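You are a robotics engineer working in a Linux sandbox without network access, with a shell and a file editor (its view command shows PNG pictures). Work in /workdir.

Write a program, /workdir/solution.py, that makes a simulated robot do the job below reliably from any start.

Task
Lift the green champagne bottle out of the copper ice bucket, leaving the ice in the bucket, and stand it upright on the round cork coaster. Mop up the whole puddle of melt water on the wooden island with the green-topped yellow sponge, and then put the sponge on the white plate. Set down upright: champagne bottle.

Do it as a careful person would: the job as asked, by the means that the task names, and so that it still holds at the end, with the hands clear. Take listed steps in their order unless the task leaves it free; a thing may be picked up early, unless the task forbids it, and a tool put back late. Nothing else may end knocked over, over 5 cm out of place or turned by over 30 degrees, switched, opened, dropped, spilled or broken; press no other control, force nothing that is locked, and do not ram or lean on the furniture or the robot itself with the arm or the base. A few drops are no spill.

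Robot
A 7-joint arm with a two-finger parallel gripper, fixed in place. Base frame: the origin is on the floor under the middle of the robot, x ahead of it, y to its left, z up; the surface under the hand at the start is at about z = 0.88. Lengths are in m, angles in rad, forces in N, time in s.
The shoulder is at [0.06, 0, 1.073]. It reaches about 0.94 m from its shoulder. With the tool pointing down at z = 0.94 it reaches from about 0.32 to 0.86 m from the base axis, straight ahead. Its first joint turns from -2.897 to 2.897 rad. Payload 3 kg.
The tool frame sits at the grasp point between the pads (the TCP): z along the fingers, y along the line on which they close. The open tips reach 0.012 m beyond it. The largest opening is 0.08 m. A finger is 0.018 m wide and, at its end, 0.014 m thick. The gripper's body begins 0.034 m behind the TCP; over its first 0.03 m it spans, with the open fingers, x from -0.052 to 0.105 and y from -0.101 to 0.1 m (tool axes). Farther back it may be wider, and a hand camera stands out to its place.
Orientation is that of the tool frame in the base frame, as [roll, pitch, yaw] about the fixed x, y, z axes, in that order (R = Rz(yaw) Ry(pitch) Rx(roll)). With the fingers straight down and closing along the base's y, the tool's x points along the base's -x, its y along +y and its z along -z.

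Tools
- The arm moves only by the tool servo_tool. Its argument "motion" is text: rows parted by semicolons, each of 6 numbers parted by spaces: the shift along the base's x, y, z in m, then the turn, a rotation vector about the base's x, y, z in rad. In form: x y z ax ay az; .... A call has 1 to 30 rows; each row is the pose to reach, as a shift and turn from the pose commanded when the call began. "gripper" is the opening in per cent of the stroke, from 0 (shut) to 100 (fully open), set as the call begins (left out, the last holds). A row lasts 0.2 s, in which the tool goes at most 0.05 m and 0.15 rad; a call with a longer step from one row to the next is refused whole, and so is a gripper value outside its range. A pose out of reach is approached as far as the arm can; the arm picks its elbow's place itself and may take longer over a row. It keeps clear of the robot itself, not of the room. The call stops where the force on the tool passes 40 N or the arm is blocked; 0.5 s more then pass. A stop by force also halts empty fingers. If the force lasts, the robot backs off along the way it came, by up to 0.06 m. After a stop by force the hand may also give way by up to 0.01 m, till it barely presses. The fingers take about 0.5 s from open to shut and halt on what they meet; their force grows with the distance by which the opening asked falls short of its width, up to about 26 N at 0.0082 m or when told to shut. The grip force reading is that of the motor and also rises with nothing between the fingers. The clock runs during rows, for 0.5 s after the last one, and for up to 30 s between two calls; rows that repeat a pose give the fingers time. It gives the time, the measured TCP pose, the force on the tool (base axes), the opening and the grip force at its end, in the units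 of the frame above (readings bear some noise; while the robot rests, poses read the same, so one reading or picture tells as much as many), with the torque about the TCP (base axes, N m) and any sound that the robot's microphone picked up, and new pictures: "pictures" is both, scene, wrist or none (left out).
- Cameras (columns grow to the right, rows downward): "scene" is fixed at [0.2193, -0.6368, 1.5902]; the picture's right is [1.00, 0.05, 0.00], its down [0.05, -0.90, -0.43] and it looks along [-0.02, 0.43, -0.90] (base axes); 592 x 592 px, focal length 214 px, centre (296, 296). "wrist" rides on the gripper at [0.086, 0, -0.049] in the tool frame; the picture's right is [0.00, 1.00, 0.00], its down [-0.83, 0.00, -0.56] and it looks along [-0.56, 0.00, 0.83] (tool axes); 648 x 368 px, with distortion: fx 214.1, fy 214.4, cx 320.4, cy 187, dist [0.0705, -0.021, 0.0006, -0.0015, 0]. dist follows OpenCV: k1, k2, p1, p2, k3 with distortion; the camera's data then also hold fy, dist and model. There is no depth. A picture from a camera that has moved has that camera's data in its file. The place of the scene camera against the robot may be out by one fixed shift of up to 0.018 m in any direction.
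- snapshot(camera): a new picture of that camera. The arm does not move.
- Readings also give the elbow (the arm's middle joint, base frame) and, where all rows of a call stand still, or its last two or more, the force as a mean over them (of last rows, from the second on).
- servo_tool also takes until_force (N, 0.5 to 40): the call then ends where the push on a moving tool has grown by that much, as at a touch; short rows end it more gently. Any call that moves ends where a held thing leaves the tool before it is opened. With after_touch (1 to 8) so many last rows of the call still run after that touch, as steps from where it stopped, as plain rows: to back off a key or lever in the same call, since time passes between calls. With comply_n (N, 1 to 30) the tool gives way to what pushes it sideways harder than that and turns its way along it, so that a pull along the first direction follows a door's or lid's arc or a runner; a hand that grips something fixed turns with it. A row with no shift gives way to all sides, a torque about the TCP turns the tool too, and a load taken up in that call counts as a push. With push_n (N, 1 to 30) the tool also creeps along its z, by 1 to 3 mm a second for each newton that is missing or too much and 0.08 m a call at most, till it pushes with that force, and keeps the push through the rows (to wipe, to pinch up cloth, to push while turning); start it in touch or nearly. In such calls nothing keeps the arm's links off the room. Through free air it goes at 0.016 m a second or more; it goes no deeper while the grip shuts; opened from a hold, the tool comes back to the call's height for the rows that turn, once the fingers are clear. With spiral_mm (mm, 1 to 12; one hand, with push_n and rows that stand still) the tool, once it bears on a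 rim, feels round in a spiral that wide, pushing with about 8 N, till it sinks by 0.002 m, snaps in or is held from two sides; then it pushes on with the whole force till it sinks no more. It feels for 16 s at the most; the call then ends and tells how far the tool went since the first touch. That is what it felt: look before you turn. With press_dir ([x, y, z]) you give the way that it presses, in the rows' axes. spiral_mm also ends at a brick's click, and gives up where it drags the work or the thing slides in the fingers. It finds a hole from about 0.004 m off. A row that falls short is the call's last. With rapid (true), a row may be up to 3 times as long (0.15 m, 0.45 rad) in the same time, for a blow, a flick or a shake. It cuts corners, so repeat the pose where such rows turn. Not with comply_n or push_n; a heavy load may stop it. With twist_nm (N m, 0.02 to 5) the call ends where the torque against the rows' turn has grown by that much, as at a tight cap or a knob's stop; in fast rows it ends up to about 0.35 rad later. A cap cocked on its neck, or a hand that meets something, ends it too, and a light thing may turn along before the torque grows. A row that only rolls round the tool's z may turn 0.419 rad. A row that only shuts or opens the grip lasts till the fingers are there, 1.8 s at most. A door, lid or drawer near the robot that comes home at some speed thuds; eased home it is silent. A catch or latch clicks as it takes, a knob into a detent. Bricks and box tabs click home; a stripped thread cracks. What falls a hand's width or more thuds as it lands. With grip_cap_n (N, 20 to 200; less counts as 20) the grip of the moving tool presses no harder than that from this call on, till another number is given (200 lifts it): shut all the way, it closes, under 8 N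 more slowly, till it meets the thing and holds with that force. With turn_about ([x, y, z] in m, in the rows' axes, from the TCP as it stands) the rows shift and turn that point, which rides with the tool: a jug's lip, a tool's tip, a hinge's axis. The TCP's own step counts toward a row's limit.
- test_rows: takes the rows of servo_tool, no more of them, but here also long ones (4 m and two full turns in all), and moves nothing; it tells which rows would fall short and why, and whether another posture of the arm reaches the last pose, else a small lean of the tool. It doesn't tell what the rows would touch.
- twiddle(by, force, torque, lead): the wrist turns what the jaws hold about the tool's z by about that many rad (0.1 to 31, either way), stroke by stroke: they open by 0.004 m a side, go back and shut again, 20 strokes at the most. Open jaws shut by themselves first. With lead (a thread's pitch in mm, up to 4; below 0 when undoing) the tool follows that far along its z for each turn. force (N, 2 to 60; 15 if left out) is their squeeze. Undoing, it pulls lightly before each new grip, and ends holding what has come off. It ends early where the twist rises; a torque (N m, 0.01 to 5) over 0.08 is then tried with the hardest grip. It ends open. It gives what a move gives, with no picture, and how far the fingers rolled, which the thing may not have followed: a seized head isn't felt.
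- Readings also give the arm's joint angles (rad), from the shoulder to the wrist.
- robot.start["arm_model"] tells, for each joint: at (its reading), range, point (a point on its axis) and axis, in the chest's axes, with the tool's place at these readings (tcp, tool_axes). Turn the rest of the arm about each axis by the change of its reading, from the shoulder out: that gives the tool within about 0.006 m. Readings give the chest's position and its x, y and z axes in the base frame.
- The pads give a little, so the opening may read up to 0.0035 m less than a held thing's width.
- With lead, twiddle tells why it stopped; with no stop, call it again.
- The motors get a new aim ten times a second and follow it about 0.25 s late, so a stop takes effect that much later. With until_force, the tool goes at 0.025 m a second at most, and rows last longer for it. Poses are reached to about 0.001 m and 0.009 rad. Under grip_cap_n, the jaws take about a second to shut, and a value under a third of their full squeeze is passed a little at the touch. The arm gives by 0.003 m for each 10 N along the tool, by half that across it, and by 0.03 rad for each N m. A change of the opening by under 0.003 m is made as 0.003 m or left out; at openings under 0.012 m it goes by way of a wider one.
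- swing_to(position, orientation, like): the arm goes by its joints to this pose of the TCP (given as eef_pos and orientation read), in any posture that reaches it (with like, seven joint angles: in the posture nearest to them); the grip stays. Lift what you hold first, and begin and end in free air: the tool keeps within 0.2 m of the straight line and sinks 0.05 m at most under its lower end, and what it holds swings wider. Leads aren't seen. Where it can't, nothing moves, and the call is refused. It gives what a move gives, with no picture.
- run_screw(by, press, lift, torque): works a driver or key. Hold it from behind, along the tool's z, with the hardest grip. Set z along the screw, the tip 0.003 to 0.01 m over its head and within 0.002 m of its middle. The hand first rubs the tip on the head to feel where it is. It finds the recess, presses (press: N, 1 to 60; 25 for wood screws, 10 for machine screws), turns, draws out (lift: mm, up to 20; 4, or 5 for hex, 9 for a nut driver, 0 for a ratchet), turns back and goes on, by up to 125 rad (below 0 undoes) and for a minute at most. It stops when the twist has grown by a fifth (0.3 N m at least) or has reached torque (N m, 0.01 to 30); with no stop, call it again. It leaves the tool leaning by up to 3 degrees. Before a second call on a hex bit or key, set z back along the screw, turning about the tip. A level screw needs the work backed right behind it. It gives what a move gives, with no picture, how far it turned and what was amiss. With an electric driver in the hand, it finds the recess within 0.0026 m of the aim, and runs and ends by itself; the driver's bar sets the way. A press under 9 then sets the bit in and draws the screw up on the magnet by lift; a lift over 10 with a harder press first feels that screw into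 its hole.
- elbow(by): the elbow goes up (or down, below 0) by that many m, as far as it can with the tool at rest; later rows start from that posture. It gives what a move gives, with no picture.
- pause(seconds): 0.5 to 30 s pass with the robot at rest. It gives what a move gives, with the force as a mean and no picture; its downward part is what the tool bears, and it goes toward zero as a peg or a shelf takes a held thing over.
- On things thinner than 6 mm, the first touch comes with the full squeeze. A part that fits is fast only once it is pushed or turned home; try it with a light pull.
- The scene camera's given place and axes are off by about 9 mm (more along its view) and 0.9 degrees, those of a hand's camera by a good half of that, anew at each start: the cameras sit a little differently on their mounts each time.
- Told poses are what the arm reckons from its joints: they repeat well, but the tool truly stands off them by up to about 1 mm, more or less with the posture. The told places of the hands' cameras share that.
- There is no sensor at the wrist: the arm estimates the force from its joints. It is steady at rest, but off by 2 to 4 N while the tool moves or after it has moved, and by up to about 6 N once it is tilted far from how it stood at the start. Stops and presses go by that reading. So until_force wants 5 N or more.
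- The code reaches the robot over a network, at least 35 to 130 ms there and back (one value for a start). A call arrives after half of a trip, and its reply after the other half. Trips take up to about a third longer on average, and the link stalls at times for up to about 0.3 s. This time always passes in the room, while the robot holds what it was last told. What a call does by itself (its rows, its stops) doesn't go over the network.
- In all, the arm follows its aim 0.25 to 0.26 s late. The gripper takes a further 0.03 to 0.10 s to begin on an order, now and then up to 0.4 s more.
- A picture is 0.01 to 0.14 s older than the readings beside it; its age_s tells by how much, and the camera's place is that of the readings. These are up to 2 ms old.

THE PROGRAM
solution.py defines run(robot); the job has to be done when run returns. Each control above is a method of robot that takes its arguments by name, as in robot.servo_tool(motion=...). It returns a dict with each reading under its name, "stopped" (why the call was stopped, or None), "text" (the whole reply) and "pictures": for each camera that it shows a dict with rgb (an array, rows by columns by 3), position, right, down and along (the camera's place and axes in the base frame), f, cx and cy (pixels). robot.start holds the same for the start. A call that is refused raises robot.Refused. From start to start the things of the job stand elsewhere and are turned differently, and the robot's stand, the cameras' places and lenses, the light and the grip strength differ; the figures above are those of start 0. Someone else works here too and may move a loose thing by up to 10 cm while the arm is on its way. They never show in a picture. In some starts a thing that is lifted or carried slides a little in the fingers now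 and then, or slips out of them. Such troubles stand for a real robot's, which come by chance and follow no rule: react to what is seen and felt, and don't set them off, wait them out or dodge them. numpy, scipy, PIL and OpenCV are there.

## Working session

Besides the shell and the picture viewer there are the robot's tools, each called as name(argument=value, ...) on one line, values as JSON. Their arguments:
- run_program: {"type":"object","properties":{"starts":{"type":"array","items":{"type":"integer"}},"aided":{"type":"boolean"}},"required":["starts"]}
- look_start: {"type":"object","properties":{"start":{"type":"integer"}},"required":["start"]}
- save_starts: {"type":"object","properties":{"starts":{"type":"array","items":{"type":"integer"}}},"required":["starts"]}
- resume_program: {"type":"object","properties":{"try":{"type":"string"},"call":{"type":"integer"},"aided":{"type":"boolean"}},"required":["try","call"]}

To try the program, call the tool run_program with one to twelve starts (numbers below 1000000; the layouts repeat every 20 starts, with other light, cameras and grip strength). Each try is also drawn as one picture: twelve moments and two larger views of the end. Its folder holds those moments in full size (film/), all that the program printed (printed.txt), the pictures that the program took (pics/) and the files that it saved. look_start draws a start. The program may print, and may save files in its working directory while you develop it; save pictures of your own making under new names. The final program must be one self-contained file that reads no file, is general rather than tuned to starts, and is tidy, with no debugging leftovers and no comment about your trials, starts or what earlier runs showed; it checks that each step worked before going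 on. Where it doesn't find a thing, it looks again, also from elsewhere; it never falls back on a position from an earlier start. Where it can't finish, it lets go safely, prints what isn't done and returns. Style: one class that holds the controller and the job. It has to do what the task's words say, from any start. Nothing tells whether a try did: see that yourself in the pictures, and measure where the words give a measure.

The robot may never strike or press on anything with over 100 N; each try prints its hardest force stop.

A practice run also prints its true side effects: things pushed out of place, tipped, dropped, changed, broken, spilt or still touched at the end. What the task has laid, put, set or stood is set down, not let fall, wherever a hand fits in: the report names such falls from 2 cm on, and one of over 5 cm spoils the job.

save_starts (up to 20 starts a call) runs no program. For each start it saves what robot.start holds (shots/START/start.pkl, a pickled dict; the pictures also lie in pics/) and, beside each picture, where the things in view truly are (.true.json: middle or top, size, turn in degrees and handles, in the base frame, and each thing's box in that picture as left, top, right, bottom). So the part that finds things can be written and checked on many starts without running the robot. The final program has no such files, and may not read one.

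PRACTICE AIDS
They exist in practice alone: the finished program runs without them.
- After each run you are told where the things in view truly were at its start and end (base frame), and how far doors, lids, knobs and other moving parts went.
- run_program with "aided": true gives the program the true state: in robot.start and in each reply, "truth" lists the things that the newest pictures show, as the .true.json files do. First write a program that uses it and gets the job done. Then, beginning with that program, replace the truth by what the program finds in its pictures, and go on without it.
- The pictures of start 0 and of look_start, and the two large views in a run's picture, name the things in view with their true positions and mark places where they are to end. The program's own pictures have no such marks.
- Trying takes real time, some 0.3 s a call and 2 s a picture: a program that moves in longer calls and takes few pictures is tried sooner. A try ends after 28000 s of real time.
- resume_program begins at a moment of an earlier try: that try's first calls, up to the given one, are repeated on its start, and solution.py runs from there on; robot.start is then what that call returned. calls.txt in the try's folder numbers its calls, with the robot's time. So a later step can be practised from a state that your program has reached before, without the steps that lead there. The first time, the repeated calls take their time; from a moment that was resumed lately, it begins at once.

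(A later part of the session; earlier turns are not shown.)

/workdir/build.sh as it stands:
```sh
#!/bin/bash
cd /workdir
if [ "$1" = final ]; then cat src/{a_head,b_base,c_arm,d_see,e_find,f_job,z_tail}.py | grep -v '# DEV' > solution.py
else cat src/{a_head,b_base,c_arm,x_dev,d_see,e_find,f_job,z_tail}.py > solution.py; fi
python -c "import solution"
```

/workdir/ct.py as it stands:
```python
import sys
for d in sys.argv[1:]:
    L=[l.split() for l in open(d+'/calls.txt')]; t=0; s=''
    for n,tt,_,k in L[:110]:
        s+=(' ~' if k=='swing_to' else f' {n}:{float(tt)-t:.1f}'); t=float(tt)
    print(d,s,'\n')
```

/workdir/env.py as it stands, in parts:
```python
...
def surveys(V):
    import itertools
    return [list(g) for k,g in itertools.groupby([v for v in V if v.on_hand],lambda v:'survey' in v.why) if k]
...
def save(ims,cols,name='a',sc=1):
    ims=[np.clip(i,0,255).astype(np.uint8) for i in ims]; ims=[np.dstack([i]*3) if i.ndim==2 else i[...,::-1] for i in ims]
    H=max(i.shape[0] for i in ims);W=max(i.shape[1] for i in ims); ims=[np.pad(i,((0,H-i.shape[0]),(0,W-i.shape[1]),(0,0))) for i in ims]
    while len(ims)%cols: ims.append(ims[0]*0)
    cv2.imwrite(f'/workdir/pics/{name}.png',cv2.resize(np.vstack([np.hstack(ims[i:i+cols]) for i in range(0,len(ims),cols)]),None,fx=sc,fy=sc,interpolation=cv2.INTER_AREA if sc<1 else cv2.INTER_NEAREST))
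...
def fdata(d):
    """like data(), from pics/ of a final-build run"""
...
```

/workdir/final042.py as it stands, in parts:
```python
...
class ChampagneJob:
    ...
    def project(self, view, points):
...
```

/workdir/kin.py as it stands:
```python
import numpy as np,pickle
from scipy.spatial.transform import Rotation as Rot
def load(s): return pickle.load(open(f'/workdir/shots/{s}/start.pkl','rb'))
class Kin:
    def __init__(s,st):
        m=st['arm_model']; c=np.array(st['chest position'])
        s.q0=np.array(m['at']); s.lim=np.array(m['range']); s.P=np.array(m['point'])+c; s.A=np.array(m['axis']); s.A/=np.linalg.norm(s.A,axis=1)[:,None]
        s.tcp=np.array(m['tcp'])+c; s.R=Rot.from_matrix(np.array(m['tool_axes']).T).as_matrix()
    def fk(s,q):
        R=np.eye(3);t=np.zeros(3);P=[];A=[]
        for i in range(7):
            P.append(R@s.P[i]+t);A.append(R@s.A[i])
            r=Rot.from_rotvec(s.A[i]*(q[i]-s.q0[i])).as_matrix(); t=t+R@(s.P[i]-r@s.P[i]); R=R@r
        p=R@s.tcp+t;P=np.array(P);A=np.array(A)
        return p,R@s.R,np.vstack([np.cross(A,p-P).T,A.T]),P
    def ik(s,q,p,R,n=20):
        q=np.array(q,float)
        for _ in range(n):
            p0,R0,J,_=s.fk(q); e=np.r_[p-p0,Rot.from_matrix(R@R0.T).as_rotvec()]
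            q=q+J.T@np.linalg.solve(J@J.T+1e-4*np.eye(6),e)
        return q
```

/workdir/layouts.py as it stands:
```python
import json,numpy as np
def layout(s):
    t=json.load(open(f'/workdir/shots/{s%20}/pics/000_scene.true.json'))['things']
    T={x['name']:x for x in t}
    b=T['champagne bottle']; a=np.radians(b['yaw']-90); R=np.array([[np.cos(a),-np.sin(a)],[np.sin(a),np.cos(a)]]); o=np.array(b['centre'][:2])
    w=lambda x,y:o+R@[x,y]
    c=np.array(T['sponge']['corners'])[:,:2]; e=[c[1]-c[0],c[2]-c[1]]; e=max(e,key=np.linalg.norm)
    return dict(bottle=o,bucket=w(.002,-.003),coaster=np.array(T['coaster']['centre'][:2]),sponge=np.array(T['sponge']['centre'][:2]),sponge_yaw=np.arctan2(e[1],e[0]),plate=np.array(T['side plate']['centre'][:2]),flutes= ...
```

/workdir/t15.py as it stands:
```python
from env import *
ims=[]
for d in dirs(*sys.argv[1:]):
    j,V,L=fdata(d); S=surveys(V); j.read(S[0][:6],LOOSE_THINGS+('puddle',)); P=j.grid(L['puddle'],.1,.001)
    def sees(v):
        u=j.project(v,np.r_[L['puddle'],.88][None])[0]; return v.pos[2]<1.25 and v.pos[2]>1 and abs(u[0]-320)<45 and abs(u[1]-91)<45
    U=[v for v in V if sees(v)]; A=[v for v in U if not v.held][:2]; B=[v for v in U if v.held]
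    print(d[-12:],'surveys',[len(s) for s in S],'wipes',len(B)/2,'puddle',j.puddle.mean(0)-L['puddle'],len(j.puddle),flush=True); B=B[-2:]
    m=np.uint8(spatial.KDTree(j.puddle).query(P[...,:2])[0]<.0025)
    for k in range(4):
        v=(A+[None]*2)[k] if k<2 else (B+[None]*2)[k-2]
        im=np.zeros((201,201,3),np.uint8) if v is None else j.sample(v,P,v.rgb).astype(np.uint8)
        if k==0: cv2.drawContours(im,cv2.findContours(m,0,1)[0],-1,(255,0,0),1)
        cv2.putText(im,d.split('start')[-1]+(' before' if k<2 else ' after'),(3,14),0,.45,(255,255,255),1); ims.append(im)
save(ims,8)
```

View /workdir/runs/050_start801004/film.png

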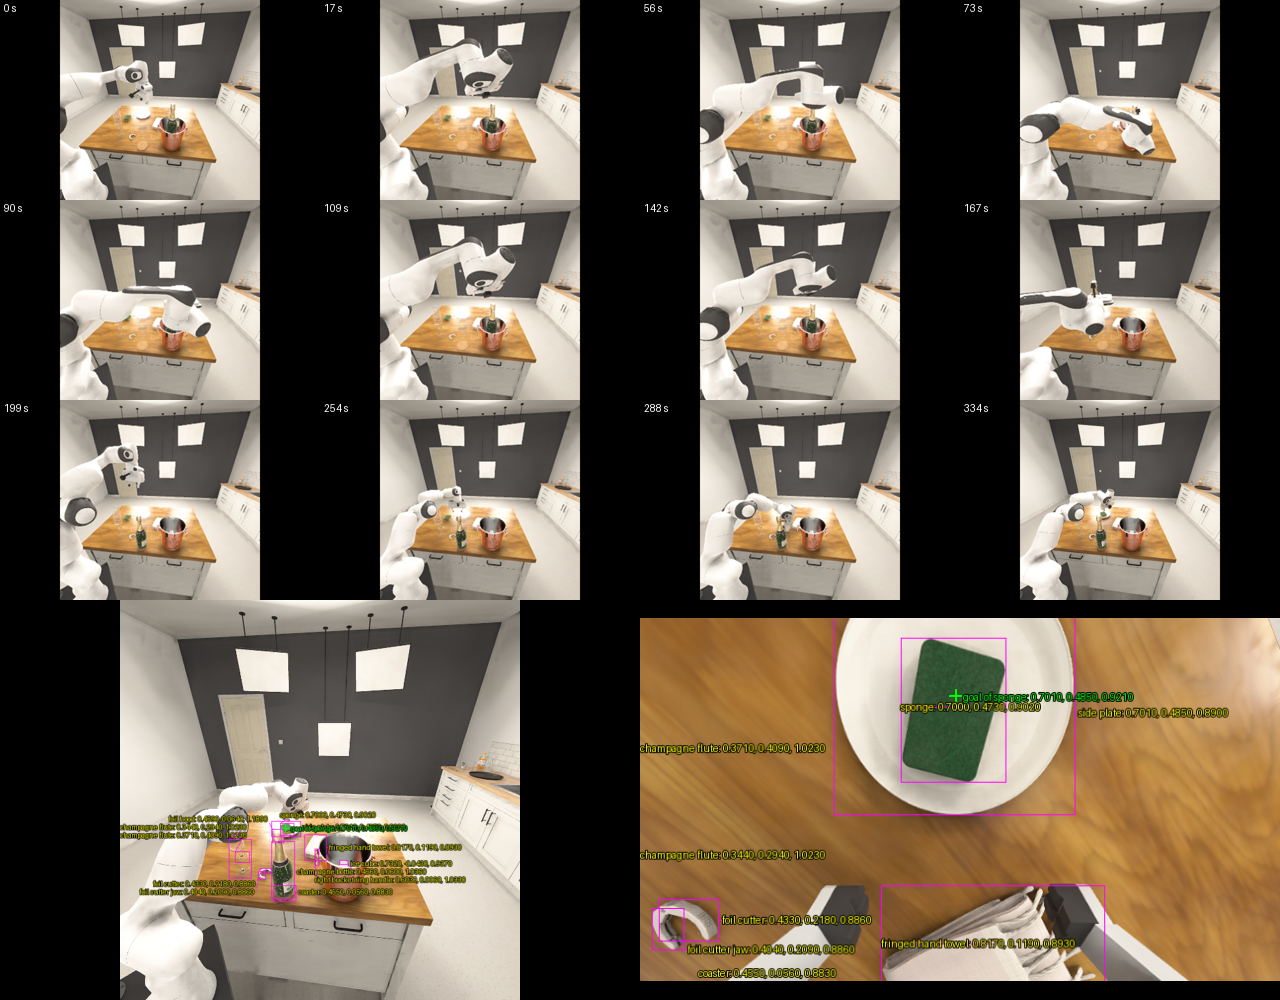

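View /workdir/runs/050_start745810/film.png

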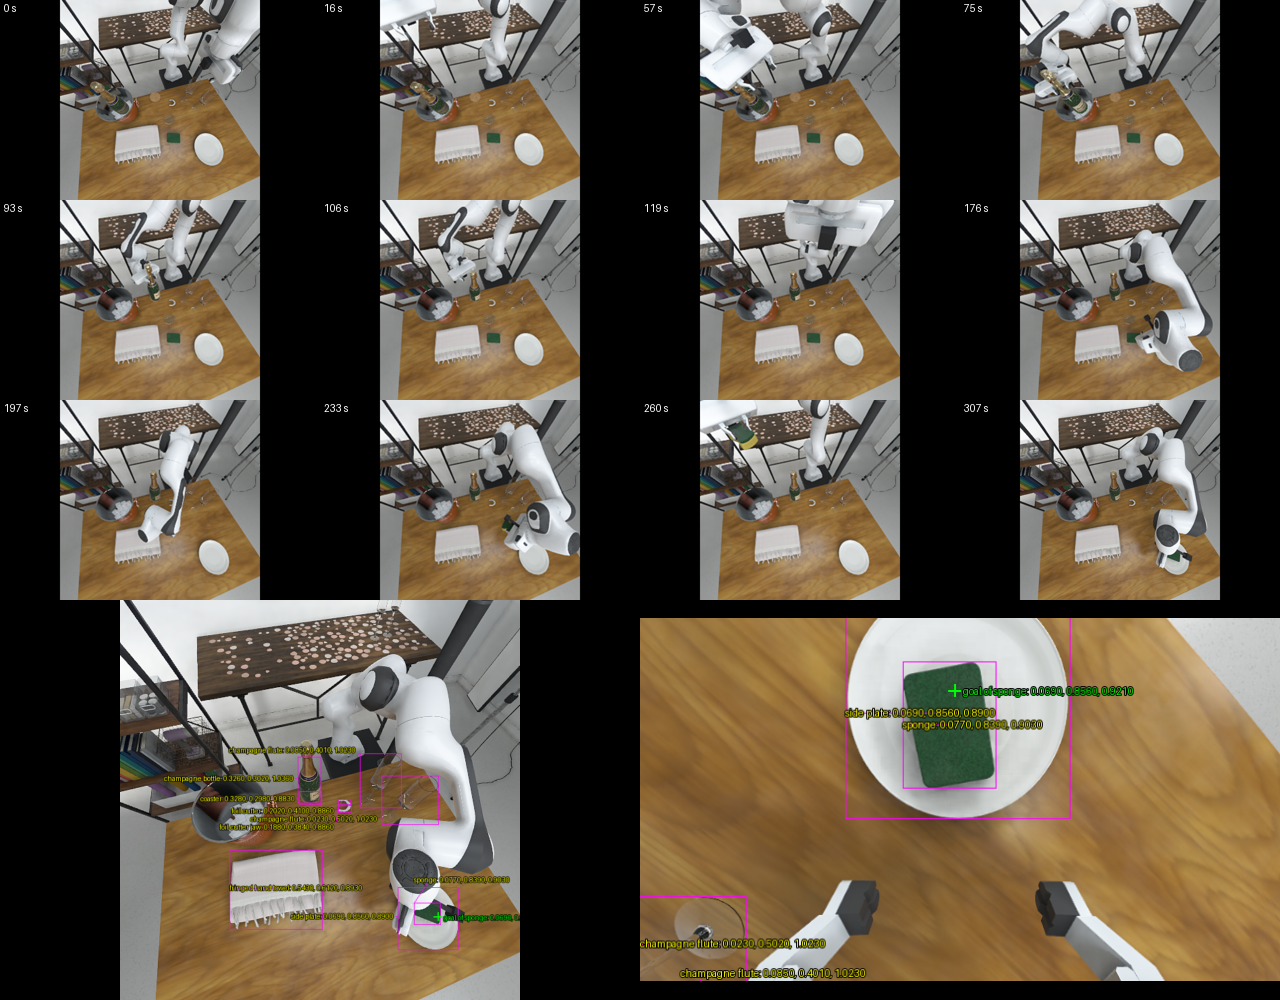

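```bash
cd /workdir && sed -n 17,36p runs/050_start801004/calls.txt; cat mkres.py; cp solution.py final050.py; md5sum solution.py
```

```text
17 56.9 s swing_to
18 58.3 s swing_to
19 59.1 s servo_tool
20 60.0 s servo_tool
21 63.9 s servo_tool
22 65.9 s servo_tool
23 68.1 s servo_tool
24 69.7 s servo_tool
25 73.0 s servo_tool
26 76.8 s servo_tool
27 77.5 s servo_tool
28 78.3 s servo_tool
29 79.1 s servo_tool
30 79.9 s servo_tool
31 80.6 s servo_tool
32 83.7 s servo_tool
33 87.4 s servo_tool
34 89.6 s servo_tool
35 92.0 s swing_to
36 94.0 s swing_to
# mkres.py rundir placed 'code'  -> solution.py that restores the state and runs code
import sys,os
from env import *
d='/workdir/runs/'+sys.argv[1]; j,V,L=(data if os.path.exists(d+"/r000.pkl") else fdata)(d); known(j,L,int(sys.argv[2]))
W=surveys(V)[0][:6]; b=j.bottle; known(j,L); j.puddle=j.find_puddle(W); j.bottle=b
st={n:getattr(j,n) for n in LOOSE_THINGS+('puddle','island','mount')}
r0=pickle.load(open("/workdir/runs/041_start303/r000.pkl","rb")); r0['pictures']={}
os.system('./build.sh'); s=open('solution.py').read().split('def run(robot):')[0]
s+=f'''def run(robot):
    import pickle
    r0,st=pickle.loads({pickle.dumps((r0,st))!r})
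    self=ChampagneJob(SimpleNamespace(start=r0)); self.robot=robot; vars(self).update(st); self.note(robot.start)
'''+''.join('    '+l+'\n' for l in sys.argv[3].split('\n'))
open('solution.py','w').write(s)
1478707a4bab0a8af6c91db45235d950  solution.py
```

run_program(starts=[823300,834402,845506,856609,867711,878812,889915,890116,901206,912311,923402,934515])

```text
start 823300: the program ran to its end; ended at 256 s after 108 calls; force stops 0; side effects: none; picture: runs/051_start823300/film.png
truly, at the start (base frame, m): champagne bottle middle [-0.014, -0.538, 1.12], turned 45.0 degrees; coaster middle [0.095, -0.327, 0.883], turned -130.0 degrees; sponge middle [0.533, -0.352, 0.896]; side plate middle [0.595, -0.728, 0.89], turned -110.0 degrees; champagne flute middle [0.364, -0.202, 1.023], turned 45.0 degrees; champagne flute middle [0.48, -0.23, 1.023], turned 45.0 degrees; foil cutter middle [0.288, -0.292, 0.886], turned -155.0 degrees; foil cutter jaw middle [0.28, -0.263, 0.886], turned to -0.0 degrees (shut 0.0, open 22.0); right bucket ring handle middle [0.077, -0.461, 1.033], turned to 0.1 degrees (shut 0.0, open 150.0); foil hood middle [-0.01, -0.541, 1.273], turned 45.0 degrees
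truly, at the end (base frame, m): champagne bottle middle [0.098, -0.329, 1.036], turned 47.0 degrees; coaster middle [0.096, -0.327, 0.883], turned -130.0 degrees; sponge middle [0.596, -0.707, 0.902]; side plate middle [0.595, -0.728, 0.89], turned -111.0 degrees; fringed hand towel middle [0.19, -0.675, 0.893], its own corners [[0.146, -0.862, 0.882], [0.143, -0.858, 0.886], [0.142, -0.846, 0.894], [0.143, -0.847, 0.898]], 15% lying open; champagne flute middle [0.48, -0.23, 1.023], turned 45.0 degrees; foil cutter middle [0.288, -0.292, 0.886], turned -155.0 degrees
truly, parts that move: foil cutter jaw turns from 0 (shut) to 22 (open) degrees: -0 at the start, -0 to -0 on the way, -0 at the end; right bucket ring handle turns from 0 (shut) to 150 (open) degrees: 0.1 at the start, 0.1 to 0.1 on the way, 0.1 at the end; left bucket ring handle turns from 0 (shut) to 150 (open) degrees: -0.1 at the start, -0.1 to -0.1 on the way, -0.1 at the end
All steps done.

start 834402: the program ran to its end; ended at 341 s after 145 calls; force stops 0; side effects: none; picture: runs/051_start834402/film.png
truly, at the start (base frame, m): champagne bottle middle [0.64, 0.37, 1.12], turned 180.0 degrees; coaster middle [0.373, 0.317, 0.883], turned 128.0 degrees; sponge middle [0.267, 0.678, 0.896]; side plate middle [0.172, 0.896, 0.89], turned 79.0 degrees; champagne flute middle [0.074, 0.502, 1.023], turned 180.0 degrees; champagne flute middle [0.136, 0.401, 1.023], turned 180.0 degrees
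truly, at the end (base frame, m): champagne bottle middle [0.371, 0.321, 1.036], turned -175.0 degrees; coaster middle [0.373, 0.316, 0.883], turned 128.0 degrees; sponge middle [0.18, 0.879, 0.902]; side plate middle [0.172, 0.896, 0.89], turned 79.0 degrees; champagne flute middle [0.074, 0.502, 1.023], turned 180.0 degrees; champagne flute middle [0.136, 0.401, 1.023], turned 180.0 degrees; foil cutter middle [0.252, 0.41, 0.886], turned -20.0 degrees
truly, parts that move: right bucket ring handle turns from 0 (shut) to 150 (open) degrees: 0.1 at the start, 0.1 to 0.1 on the way, 0.1 at the end; left bucket ring handle turns from 0 (shut) to 150 (open) degrees: -0.1 at the start, -0.1 to -0.1 on the way, -0.1 at the end; foil cutter jaw turns from 0 (shut) to 22 (open) degrees: -0 at the start, -0 to -0 on the way, -0 at the end
All steps done.

start 845506: the program ran to its end; ended at 258 s after 105 calls; force stops 0; side effects: none; picture: runs/051_start845506/film.png
truly, at the start (base frame, m): champagne bottle middle [0.59, 0.37, 1.12], turned -180.0 degrees; coaster middle [0.346, 0.395, 0.883], turned -147.0 degrees; sponge middle [0.156, 0.582, 0.896]; side plate middle [0.164, 0.795, 0.89], turned -142.0 degrees; champagne flute middle [0.023, 0.502, 1.023], turned -180.0 degrees; champagne flute middle [0.085, 0.401, 1.023], turned -180.0 degrees; foil cutter middle [0.202, 0.41, 0.886], turned -20.0 degrees; right bucket ring handle middle [0.472, 0.38, 1.033], turned to 0.1 degrees (shut 0.0, open 150.0); foil cutter jaw middle [0.188, 0.384, 0.886], turned to -0.0 degrees (shut 0.0, open 22.0); foil hood middle [0.589, 0.376, 1.273], turned -180.0 degrees
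truly, at the end (base frame, m): champagne bottle middle [0.347, 0.399, 1.036], turned 178.0 degrees; coaster middle [0.346, 0.395, 0.883], turned -147.0 degrees; sponge middle [0.17, 0.79, 0.902]; side plate middle [0.164, 0.795, 0.89], turned -142.0 degrees; champagne flute middle [0.023, 0.502, 1.023], turned -180.0 degrees; fringed hand towel middle [0.543, 0.612, 0.893], its own corners [[0.706, 0.713, 0.882], [0.706, 0.708, 0.886], [0.698, 0.699, 0.894], [0.698, 0.7, 0.898]], 15% lying open; foil cutter middle [0.202, 0.41, 0.886], turned -20.0 degrees; champagne flute middle [0.085, 0.401, 1.023], turned -180.0 degrees; foil cutter jaw middle [0.188, 0.384, 0.886], turned to -0.0 degrees (shut 0.0, open 22.0); foil hood middle [0.346, 0.404, 1.189], turned 178.0 degrees; right bucket ring handle middle [0.472, 0.38, 1.033], turned to 0.1 degrees (shut 0.0, open 150.0)
truly, parts that move: right bucket ring handle turns from 0 (shut) to 150 (open) degrees: 0.1 at the start, 0.1 to 0.1 on the way, 0.1 at the end; foil cutter jaw turns from 0 (shut) to 22 (open) degrees: -0 at the start, -0 to -0 on the way, -0 at the end
All steps done.

start 856609: the program ran to its end; ended at 265 s after 109 calls; force stops 0; side effects: none; picture: runs/051_start856609/film.png
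truly, at the start (base frame, m): champagne bottle middle [0.421, -0.59, 1.12], turned 90.0 degrees; coaster middle [0.439, -0.309, 0.883], turned -174.0 degrees; sponge middle [0.672, 0.082, 0.896]; side plate middle [0.946, -0.137, 0.89], turned 56.0 degrees; champagne flute middle [0.451, -0.085, 1.023], turned 90.0 degrees; champagne flute middle [0.552, -0.023, 1.023], turned 90.0 degrees; foil cutter jaw middle [0.434, -0.188, 0.886], turned to -0.0 degrees (shut 0.0, open 22.0); foil cutter middle [0.46, -0.202, 0.886], turned -110.0 degrees
truly, at the end (base frame, m): champagne bottle middle [0.446, -0.316, 1.036], turned 92.0 degrees; sponge middle [0.927, -0.122, 0.903]; side plate middle [0.946, -0.137, 0.89], turned 56.0 degrees; champagne flute middle [0.552, -0.023, 1.023], turned 90.0 degrees; champagne flute middle [0.451, -0.085, 1.023], turned 90.0 degrees
truly, parts that move: foil cutter jaw turns from 0 (shut) to 22 (open) degrees: -0 at the start, -0 to -0 on the way, -0 at the end; right bucket ring handle turns from 0 (shut) to 150 (open) degrees: 0.1 at the start, 0.1 to 0.1 on the way, 0.1 at the end; left bucket ring handle turns from 0 (shut) to 150 (open) degrees: -0.1 at the start, -0.1 to -0.1 on the way, -0.1 at the end; right island drawer slides from 0 (shut) to 330 (open) mm: 0 at the start, 0 to 0 on the way, 0 at the end; left island drawer slides from 0 (shut) to 330 (open) mm: 0 at the start, 0 to 0 on the way, 0 at the end
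All steps done.

start 867711: the program ran to its end; ended at 275 s after 107 calls; force stops 0; side effects: none; picture: runs/051_start867711/film.png
truly, at the start (base frame, m): champagne bottle middle [0.37, -0.39, 1.12], turned 90.0 degrees; coaster middle [0.411, -0.152, 0.883], turned 171.0 degrees; sponge middle [0.802, 0.128, 0.896]; side plate middle [0.922, -0.104, 0.89], turned 61.0 degrees; champagne flute middle [0.401, 0.115, 1.023], turned 90.0 degrees; champagne flute middle [0.502, 0.177, 1.023], turned 90.0 degrees; right bucket ring handle middle [0.38, -0.272, 1.033], turned to 0.1 degrees (shut 0.0, open 150.0); foil hood middle [0.376, -0.389, 1.273], turned 90.0 degrees; foil cutter middle [0.41, -0.002, 0.886], turned -110.0 degrees; foil cutter jaw middle [0.384, 0.012, 0.886], turned to -0.0 degrees (shut 0.0, open 22.0)
truly, at the end (base frame, m): champagne bottle middle [0.408, -0.153, 1.036], turned 85.0 degrees; coaster middle [0.411, -0.152, 0.883], turned 171.0 degrees; sponge middle [0.922, -0.087, 0.902]; side plate middle [0.922, -0.104, 0.89], turned 61.0 degrees; fringed hand towel middle [0.612, -0.343, 0.893], its own corners [[0.713, -0.506, 0.882], [0.708, -0.506, 0.886], [0.699, -0.498, 0.894], [0.7, -0.498, 0.898]], 15% lying open; champagne flute middle [0.502, 0.177, 1.023], turned 90.0 degrees; foil cutter middle [0.41, -0.002, 0.886], turned -110.0 degrees
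truly, parts that move: right bucket ring handle turns from 0 (shut) to 150 (open) degrees: 0.1 at the start, 0.1 to 0.1 on the way, 0.1 at the end; foil cutter jaw turns from 0 (shut) to 22 (open) degrees: -0 at the start, -0 to -0 on the way, -0 at the end; right island drawer slides from 0 (shut) to 330 (open) mm: 0 at the start, 0 to 0 on the way, 0 at the end; left island drawer slides from 0 (shut) to 330 (open) mm: 0 at the start, 0 to 0 on the way, 0 at the end
All steps done.

start 878812: the program ran to its end; ended at 268 s after 106 calls; force stops 0; side effects: none; picture: runs/051_start878812/film.png
truly, at the start (base frame, m): champagne bottle middle [0.64, 0.42, 1.12], turned -180.0 degrees; coaster middle [0.407, 0.418, 0.883], turned 31.0 degrees; sponge middle [0.172, 0.651, 0.896]; side plate middle [0.097, 0.91, 0.89], turned 103.0 degrees; champagne flute middle [0.135, 0.451, 1.023], turned -180.0 degrees; champagne flute middle [0.073, 0.552, 1.023], turned -180.0 degrees
truly, at the end (base frame, m): champagne bottle middle [0.41, 0.421, 1.036], turned 176.0 degrees; coaster middle [0.407, 0.418, 0.883], turned 31.0 degrees; sponge middle [0.082, 0.891, 0.904]; side plate middle [0.097, 0.91, 0.89], turned 103.0 degrees; champagne flute middle [0.073, 0.552, 1.023], turned -180.0 degrees; champagne flute middle [0.135, 0.451, 1.023], turned -180.0 degrees; foil cutter middle [0.252, 0.46, 0.886], turned -20.0 degrees
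truly, parts that move: right bucket ring handle turns from 0 (shut) to 150 (open) degrees: 0.1 at the start, 0.1 to 0.1 on the way, 0.1 at the end; left bucket ring handle turns from 0 (shut) to 150 (open) degrees: -0.1 at the start, -0.1 to -0.1 on the way, -0.1 at the end; foil cutter jaw turns from 0 (shut) to 22 (open) degrees: -0 at the start, -0 to -0 on the way, -0 at the end; left island drawer slides from 0 (shut) to 330 (open) mm: 0 at the start, 0 to 0 on the way, 0 at the end; right island drawer slides from 0 (shut) to 330 (open) mm: 0 at the start, 0 to 0 on the way, 0 at the end
All steps done.

start 889915: the program ran to its end; ended at 232 s after 107 calls; force stops 0; side effects: none; picture: runs/051_start889915/film.png
truly, at the start (base frame, m): champagne bottle middle [0.679, -0.155, 1.12], turned 135.0 degrees; coaster middle [0.45, -0.028, 0.883], turned -103.0 degrees; sponge middle [0.433, 0.46, 0.896]; side plate middle [0.701, 0.482, 0.89], turned -160.0 degrees; foil hood middle [0.682, -0.151, 1.273], turned 135.0 degrees; right bucket ring handle middle [0.603, -0.065, 1.033], turned to 0.1 degrees (shut 0.0, open 150.0); champagne flute middle [0.344, 0.223, 1.023], turned 135.0 degrees; copper ice bucket middle [0.683, -0.157, 0.993], turned 131.0 degrees
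truly, at the end (base frame, m): champagne bottle middle [0.451, -0.023, 1.036], turned 138.0 degrees; sponge middle [0.684, 0.473, 0.903]; side plate middle [0.701, 0.482, 0.89], turned -160.0 degrees; champagne flute middle [0.371, 0.338, 1.023], turned 135.0 degrees; fringed hand towel middle [0.817, 0.048, 0.893], its own corners [[1.003, 0.005, 0.882], [1.0, 0.002, 0.886], [0.987, 0.001, 0.894], [0.989, 0.001, 0.898]], 15% lying open; foil cutter middle [0.433, 0.147, 0.886], turned -65.0 degrees; champagne flute middle [0.344, 0.223, 1.023], turned 135.0 degrees; foil cutter jaw middle [0.404, 0.138, 0.886], turned to -0.0 degrees (shut 0.0, open 22.0)
truly, parts that move: right bucket ring handle turns from 0 (shut) to 150 (open) degrees: 0.1 at the start, 0.1 to 0.1 on the way, 0.1 at the end; left bucket ring handle turns from 0 (shut) to 150 (open) degrees: -0.1 at the start, -0.1 to -0.1 on the way, -0.1 at the end; foil cutter jaw turns from 0 (shut) to 22 (open) degrees: -0 at the start, -0 to -0 on the way, -0 at the end
All steps done.

start 890116: the program ran to its end; ended at 316 s after 140 calls; force stops 0; side effects: none; picture: runs/051_start890116/film.png
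truly, at the start (base frame, m): champagne bottle middle [0.679, -0.155, 1.12], turned 135.0 degrees; coaster middle [0.482, -0.021, 0.883], turned -127.0 degrees; sponge middle [0.389, 0.52, 0.896]; side plate middle [0.723, 0.592, 0.89], turned -50.0 degrees; champagne flute middle [0.371, 0.338, 1.023], turned 135.0 degrees; champagne flute middle [0.344, 0.223, 1.023], turned 135.0 degrees
truly, at the end (base frame, m): champagne bottle middle [0.479, -0.019, 1.036], turned 134.0 degrees; coaster middle [0.481, -0.021, 0.883], turned -127.0 degrees; sponge middle [0.704, 0.579, 0.903]; side plate middle [0.723, 0.592, 0.89], turned -50.0 degrees; champagne flute middle [0.371, 0.338, 1.023], turned 135.0 degrees; champagne flute middle [0.344, 0.223, 1.023], turned 135.0 degrees
truly, parts that move: right bucket ring handle turns from 0 (shut) to 150 (open) degrees: 0.1 at the start, 0.1 to 0.1 on the way, 0.1 at the end; foil cutter jaw turns from 0 (shut) to 22 (open) degrees: -0 at the start, -0 to -0 on the way, -0 at the end
All steps done.

start 901206: the program ran to its end; ended at 326 s after 143 calls; force stops 0; side effects: none; picture: runs/051_start901206/film.png
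truly, at the start (base frame, m): champagne bottle middle [0.59, 0.37, 1.12], turned 180.0 degrees; coaster middle [0.346, 0.395, 0.883], turned -147.0 degrees; sponge middle [0.156, 0.582, 0.896]; side plate middle [0.164, 0.795, 0.89], turned -142.0 degrees; champagne flute middle [0.086, 0.401, 1.023], turned 180.0 degrees; champagne flute middle [0.024, 0.502, 1.023], turned 180.0 degrees
truly, at the end (base frame, m): champagne bottle middle [0.345, 0.398, 1.036], turned 176.0 degrees; coaster middle [0.346, 0.395, 0.883], turned -147.0 degrees; sponge middle [0.167, 0.788, 0.902]; side plate middle [0.164, 0.795, 0.89], turned -142.0 degrees; champagne flute middle [0.024, 0.502, 1.023], turned 180.0 degrees; fringed hand towel middle [0.543, 0.611, 0.893], its own corners [[0.706, 0.712, 0.882], [0.706, 0.708, 0.886], [0.698, 0.698, 0.894], [0.699, 0.7, 0.898]], 15% lying open; foil cutter middle [0.202, 0.41, 0.886], turned -20.0 degrees; champagne flute middle [0.086, 0.401, 1.023], turned 180.0 degrees; foil hood middle [0.345, 0.403, 1.189], turned 176.0 degrees; foil cutter jaw middle [0.188, 0.384, 0.886], turned to -0.0 degrees (shut 0.0, open 22.0); right bucket ring handle middle [0.472, 0.38, 1.033], turned to 0.1 degrees (shut 0.0, open 150.0)
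truly, parts that move: right bucket ring handle turns from 0 (shut) to 150 (open) degrees: 0.1 at the start, 0.1 to 0.1 on the way, 0.1 at the end; foil cutter jaw turns from 0 (shut) to 22 (open) degrees: -0 at the start, -0 to -0 on the way, -0 at the end
All steps done.

start 912311: the program ran to its end; ended at 268 s after 107 calls; force stops 0; side effects: none; picture: runs/051_start912311/film.png
truly, at the start (base frame, m): champagne bottle middle [0.371, -0.39, 1.12], turned 90.0 degrees; coaster middle [0.411, -0.152, 0.883], turned 171.0 degrees; sponge middle [0.802, 0.128, 0.896]; side plate middle [0.922, -0.104, 0.89], turned 61.0 degrees; foil hood middle [0.376, -0.389, 1.273], turned 90.0 degrees; right bucket ring handle middle [0.381, -0.272, 1.033], turned to 0.1 degrees (shut 0.0, open 150.0); copper ice bucket middle [0.372, -0.393, 0.993], turned 86.0 degrees; ice cube middle [0.361, -0.328, 0.948], turned -168.0 degrees; ice cube middle [0.329, -0.351, 0.948], turned -168.0 degrees; ice cube middle [0.404, -0.337, 0.944], turned 155.0 degrees; ice cube middle [0.351, -0.383, 0.948], turned -170.0 degrees; ice cube middle [0.355, -0.418, 0.948], turned -170.0 degrees; ice cube middle [0.31, -0.391, 0.936], turned 99.0 degrees; ice cube middle [0.321, -0.427, 0.948], turned -170.0 degrees; ice cube middle [0.374, -0.457, 0.948], turned 125.0 degrees; ice cube middle [0.389, -0.374, 0.905], turned 127.0 degrees
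truly, at the end (base frame, m): champagne bottle middle [0.412, -0.154, 1.036], turned 85.0 degrees; coaster middle [0.411, -0.152, 0.883], turned 171.0 degrees; sponge middle [0.895, -0.084, 0.904]; side plate middle [0.922, -0.104, 0.89], turned 61.0 degrees; fringed hand towel middle [0.612, -0.343, 0.893], its own corners [[0.713, -0.505, 0.882], [0.708, -0.506, 0.886], [0.699, -0.497, 0.894], [0.7, -0.498, 0.898]], 15% lying open; champagne flute middle [0.502, 0.177, 1.023], turned 90.0 degrees; foil cutter middle [0.41, -0.002, 0.886], turned -110.0 degrees
truly, parts that move: right bucket ring handle turns from 0 (shut) to 150 (open) degrees: 0.1 at the start, 0.1 to 0.1 on the way, 0.1 at the end; foil cutter jaw turns from 0 (shut) to 22 (open) degrees: -0 at the start, -0 to -0 on the way, -0 at the end; right island drawer slides from 0 (shut) to 330 (open) mm: 0 at the start, 0 to 0 on the way, 0 at the end; left island drawer slides from 0 (shut) to 330 (open) mm: 0 at the start, 0 to 0 on the way, 0 at the end
All steps done.

start 923402: the program ran to its end; ended at 257 s after 108 calls; force stops 0; side effects: none; picture: runs/051_start923402/film.png
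truly, at the start (base frame, m): champagne bottle middle [0.64, 0.37, 1.12], turned 180.0 degrees; coaster middle [0.373, 0.317, 0.883], turned 128.0 degrees; sponge middle [0.267, 0.678, 0.896]; side plate middle [0.172, 0.896, 0.89], turned 79.0 degrees; champagne flute middle [0.074, 0.502, 1.023], turned 180.0 degrees; champagne flute middle [0.136, 0.401, 1.023], turned 180.0 degrees
truly, at the end (base frame, m): champagne bottle middle [0.369, 0.321, 1.036], turned -177.0 degrees; coaster middle [0.373, 0.316, 0.883], turned 128.0 degrees; sponge middle [0.163, 0.874, 0.903]; side plate middle [0.172, 0.896, 0.89], turned 79.0 degrees; champagne flute middle [0.074, 0.502, 1.023], turned 180.0 degrees; champagne flute middle [0.136, 0.401, 1.023], turned 180.0 degrees; foil cutter middle [0.252, 0.41, 0.886], turned -20.0 degrees
truly, parts that move: right bucket ring handle turns from 0 (shut) to 150 (open) degrees: 0.1 at the start, 0.1 to 0.1 on the way, 0.1 at the end; left bucket ring handle turns from 0 (shut) to 150 (open) degrees: -0.1 at the start, -0.1 to -0.1 on the way, -0.1 at the end; foil cutter jaw turns from 0 (shut) to 22 (open) degrees: -0 at the start, -0 to -0 on the way, -0 at the end
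All steps done.

start 934515: the program ran to its end; ended at 302 s after 140 calls; force stops 0; side effects: none; picture: runs/051_start934515/film.png
truly, at the start (base frame, m): champagne bottle middle [0.679, -0.155, 1.12], turned 135.0 degrees; coaster middle [0.45, -0.028, 0.883], turned -103.0 degrees; sponge middle [0.433, 0.46, 0.896]; side plate middle [0.701, 0.482, 0.89], turned -160.0 degrees; champagne flute middle [0.371, 0.338, 1.023], turned 135.0 degrees; champagne flute middle [0.344, 0.223, 1.023], turned 135.0 degrees
truly, at the end (base frame, m): champagne bottle middle [0.449, -0.025, 1.036], turned 136.0 degrees; coaster middle [0.45, -0.027, 0.883], turned -103.0 degrees; sponge middle [0.689, 0.465, 0.903]; side plate middle [0.701, 0.482, 0.89], turned -160.0 degrees; champagne flute middle [0.371, 0.338, 1.023], turned 135.0 degrees; fringed hand towel middle [0.817, 0.048, 0.893], its own corners [[1.003, 0.005, 0.882], [1.0, 0.002, 0.886], [0.987, 0.001, 0.894], [0.989, 0.001, 0.898]], 15% lying open; foil cutter middle [0.433, 0.147, 0.886], turned -65.0 degrees; champagne flute middle [0.344, 0.223, 1.023], turned 135.0 degrees; foil cutter jaw middle [0.404, 0.138, 0.886], turned to -0.0 degrees (shut 0.0, open 22.0)
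truly, parts that move: right bucket ring handle turns from 0 (shut) to 150 (open) degrees: 0.1 at the start, 0.1 to 0.1 on the way, 0.1 at the end; left bucket ring handle turns from 0 (shut) to 150 (open) degrees: -0.1 at the start, -0.1 to -0.1 on the way, -0.1 at the end; foil cutter jaw turns from 0 (shut) to 22 (open) degrees: -0 at the start, -0 to -0 on the way, -0 at the end
All steps done.
```

```bash
cd /workdir && python t15.py 051; python ct.py runs/051_start834402 runs/051_start890116 runs/051_start901206 runs/051_start934515 | cut -c1-620; for d in runs/051_*; do cat $d/printed.txt; done | sort | uniq -c
```

```text
_start823300 surveys [6, 6] wipes 1.5 puddle [0.005 0.003] 609
_start834402 surveys [6, 6, 6] wipes 1.5 puddle [-0.006  0.001] 541
_start845506 surveys [6, 6] wipes 1.5 puddle [-0.005  0.001] 651
_start856609 surveys [6, 6] wipes 1.5 puddle [0.002 0.007] 604
_start867711 surveys [6, 6] wipes 0.5 puddle [0.002 0.005] 654
_start878812 surveys [6, 6] wipes 1.5 puddle [-0.007 -0.003] 599
_start889915 surveys [6, 6] wipes 1.5 puddle [-0.003  0.006] 616
_start890116 surveys [6, 6, 6] wipes 1.5 puddle [-0.001  0.007] 572
_start901206 surveys [6, 6, 6] wipes 1.5 puddle [-0.005  0.   ] 628
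_start912311 surveys [6, 6] wipes 0.5 puddle [0.002 0.005] 650
_start923402 surveys [6, 6] wipes 1.5 puddle [-0.007  0.002] 566
_start934515 surveys [6, 6, 6] wipes 1.5 puddle [-0.003  0.005] 573
runs/051_start834402  1:1.9 ~ ~ ~ 5:0.8 ~ 7:0.7 ~ 9:0.7 ~ 11:0.8 ~ ~ 14:0.7 ~ 16:0.7 ~ ~ ~ ~ 21:0.8 22:0.9 23:4.0 24:2.0 25:2.1 26:1.2 27:2.0 28:3.0 29:2.2 ~ ~ ~ 33:1.5 ~ 35:0.8 ~ 37:0.7 ~ 39:0.7 ~ ~ 42:0.8 ~ 44:0.8 ~ ~ ~ ~ 49:0.8 50:0.8 51:3.9 52:2.0 53:2.2 54:2.9 55:4.0 56:6.0 57:5.0 58:2.9 59:0.8 60:1.3 61:3.7 62:0.8 63:0.8 64:0.8 65:0.8 66:0.8 67:2.8 68:3.0 69:2.2 ~ ~ ~ 73:0.8 ~ 75:1.5 ~ 77:0.8 ~ 79:0.8 ~ ~ 82:0.8 ~ 84:0.8 ~ ~ 87:0.8 ~ 89:0.8 ~ ~ ~ ~ 94:0.8 95:2.4 96:0.8 97:1.8 98:1.8 99:0.7 ~ ~ ~ ~ ~ 105:0.8 106:2.2 107:1.8 108:1.3 109:2.2 110:1.4 

runs/051_start890116  1:1.6 ~ ~ 4:0.8 ~ ~ 7:1.5 ~ 9:0.8 ~ 11:0.8 ~ ~ 14:0.8 ~ 16:0.8 ~ ~ ~ ~ 21:0.8 22:0.9 23:3.9 24:1.9 25:2.2 26:2.0 27:2.2 28:3.0 29:1.9 ~ ~ 32:1.5 ~ 34:1.5 ~ 36:0.8 ~ 38:0.7 ~ 40:1.5 ~ 42:0.8 ~ ~ ~ 46:0.8 47:0.8 48:3.9 49:1.9 50:2.2 51:3.2 52:3.9 53:5.4 54:5.0 55:2.8 56:1.2 57:1.3 58:2.6 59:0.7 60:0.8 61:0.8 62:0.7 63:0.8 64:0.7 65:0.8 66:0.8 67:2.8 68:2.9 69:2.0 ~ ~ ~ 73:0.8 ~ 75:0.7 ~ 77:0.8 ~ 79:0.7 ~ 81:0.8 ~ 83:0.7 ~ 85:0.7 ~ 87:0.8 ~ ~ ~ ~ 92:0.8 93:2.1 94:0.8 95:2.0 96:2.2 97:0.8 ~ ~ ~ ~ 102:1.5 103:2.4 104:1.7 105:1.4 106:2.1 107:1.4 108:1.3 109:2.2 110:1.4 

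runs/051_start901206  ~ ~ ~ 4:0.8 ~ 6:0.8 ~ 8:0.8 ~ 10:0.7 ~ ~ 13:0.7 ~ 15:0.8 ~ ~ ~ 19:0.7 20:0.9 21:3.9 22:1.8 23:2.1 24:2.3 25:1.7 26:1.3 27:2.2 28:0.9 29:1.5 30:0.7 31:0.7 32:0.8 33:0.7 34:2.8 35:3.0 36:2.7 ~ ~ 39:0.7 ~ 41:0.8 ~ 43:1.5 ~ 45:0.8 ~ ~ 48:0.7 ~ 50:0.7 ~ ~ ~ 54:0.8 55:0.8 56:3.8 57:2.0 58:2.1 59:3.0 60:3.9 61:5.5 62:5.0 63:2.9 64:0.8 65:1.2 66:3.7 67:0.8 68:0.7 69:0.7 70:0.8 71:0.7 72:0.8 73:3.4 74:2.9 75:2.2 ~ ~ ~ 79:0.7 ~ ~ 82:0.8 ~ 84:0.8 ~ 86:0.8 ~ ~ 89:0.8 ~ 91:0.7 ~ 93:0.8 ~ 95:0.7 ~ ~ ~ ~ 100:0.7 101:2.4 102:0.7 103:2.0 104:1.7 105:0.8 ~ ~ ~ 109:0.7 110:2.4 

runs/051_start934515  1:1.4 ~ ~ 4:0.7 ~ 6:1.5 ~ 8:0.7 ~ 10:0.7 ~ ~ 13:1.5 ~ 15:0.7 ~ ~ ~ ~ 20:0.7 21:0.9 22:3.9 23:1.8 24:2.1 25:2.3 26:2.0 27:3.5 28:0.8 29:0.7 30:2.2 31:2.9 32:2.2 ~ ~ ~ 36:0.8 ~ 38:0.7 ~ 40:0.8 ~ 42:0.7 ~ ~ 45:0.8 ~ 47:0.7 ~ ~ ~ ~ 52:0.7 53:1.0 54:3.9 55:2.0 56:2.1 57:3.2 58:3.9 59:5.8 60:4.9 61:3.1 62:0.7 63:1.3 64:3.7 65:0.8 66:0.7 67:0.7 68:0.8 69:0.7 70:0.8 71:2.8 72:2.9 73:2.2 ~ ~ ~ 77:0.7 ~ 79:0.7 ~ 81:1.5 ~ 83:0.7 ~ 85:0.8 ~ 87:0.7 ~ 89:0.8 ~ 91:0.7 ~ ~ ~ 95:0.7 96:2.2 97:0.7 98:1.8 99:1.7 100:0.8 ~ ~ ~ 104:0.8 105:2.1 106:1.6 107:1.5 108:2.0 109:1.5 110:1.6 

     12 All steps done.
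```

View /workdir/pics/a.png

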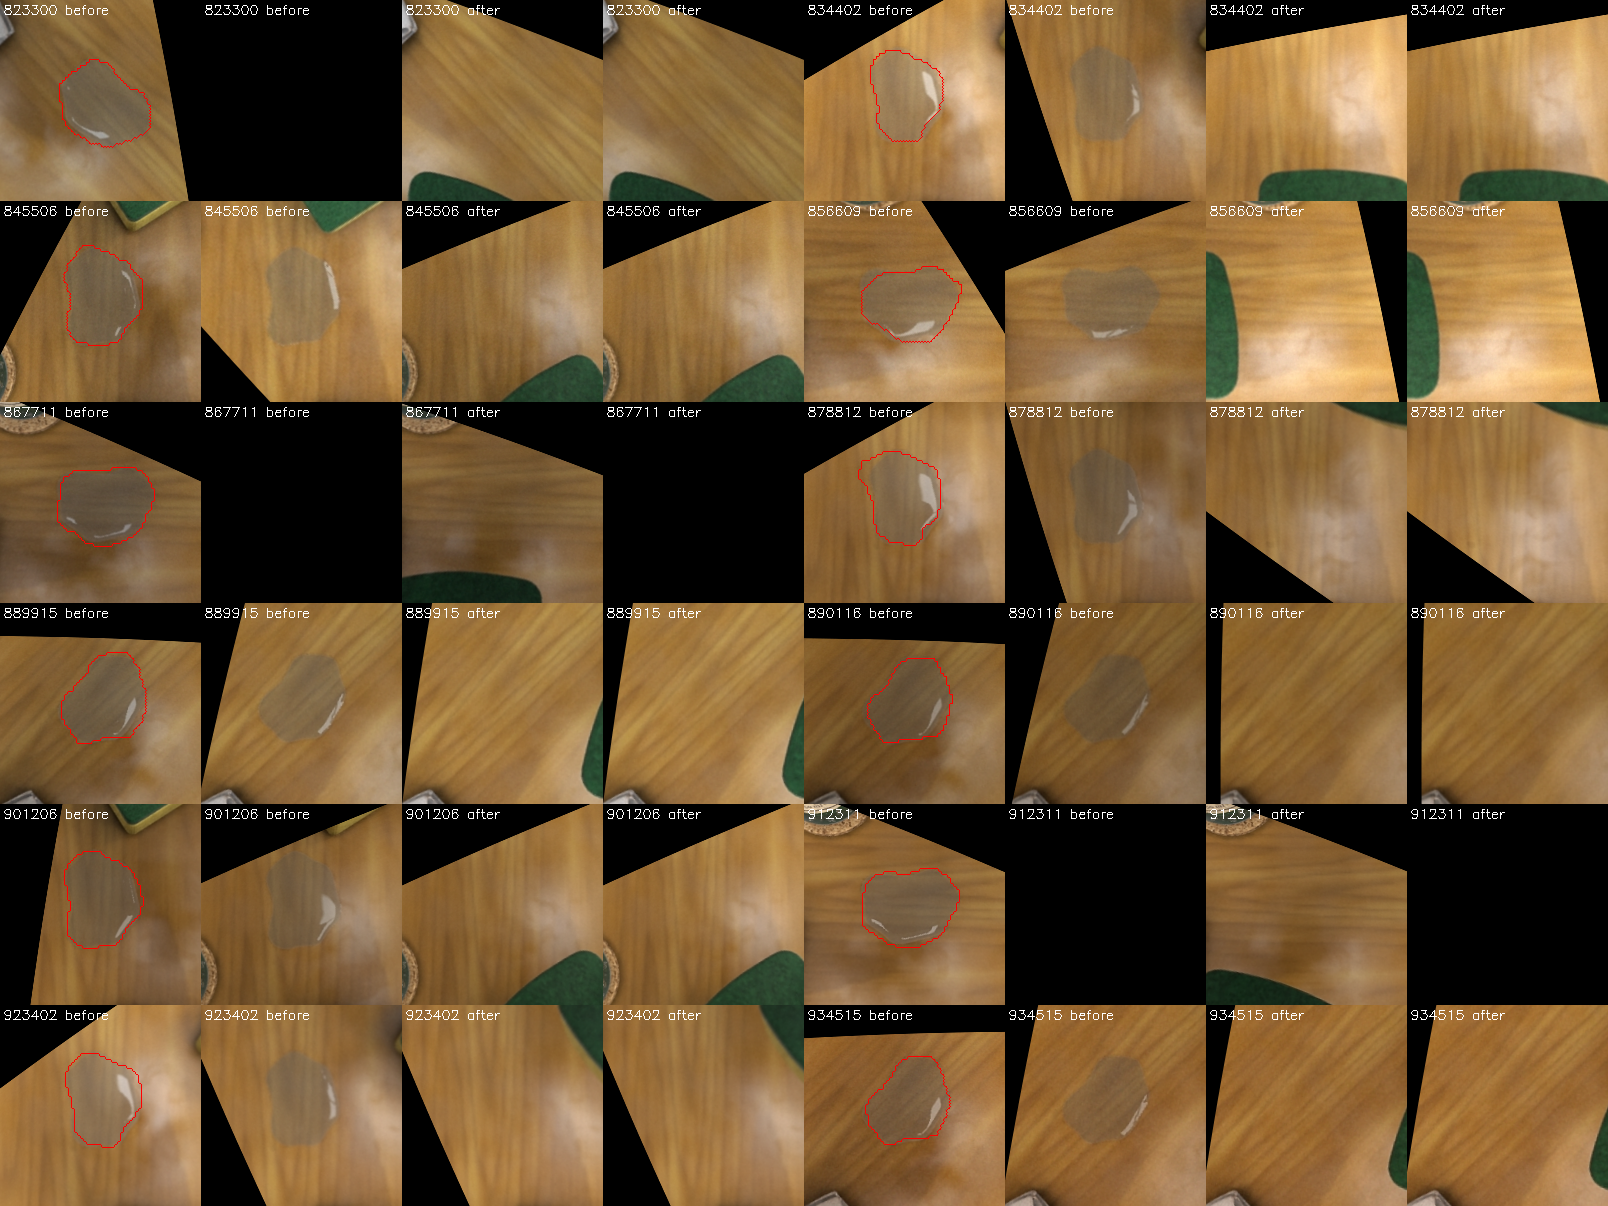

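```bash
cd /workdir && cmp solution.py final050.py && cat > t22.py <<'E'
from env import *
ims=[]
for name,b in (('051_start856609',(0.446,-0.316)),('051_start889915',(0.451,-0.023))):
    j,V,L=fdata('/workdir/runs/'+name); S=surveys(V)
    for v in S[-1][:6]:
        u=j.project(v,np.r_[b,.9][None])[0]
        im=cv2.resize(cv2.getRectSubPix(np.uint8(v.rgb),(100,100),(float(u[0]),float(u[1]))),(260,260),interpolation=cv2.INTER_CUBIC)
        cv2.putText(im,name[-6:],(3,14),0,.45,(255,255,255),1); ims.append(im)
save(ims,6)
E
python t22.py && cat > solution.py <<'E'
def run(robot):
    print({k: robot.start.get(k) for k in ("eef_pos", "ft_force", "gripper_width", "grasp_force", "stopped", "heard")})
E
```

```text
(no output)
```

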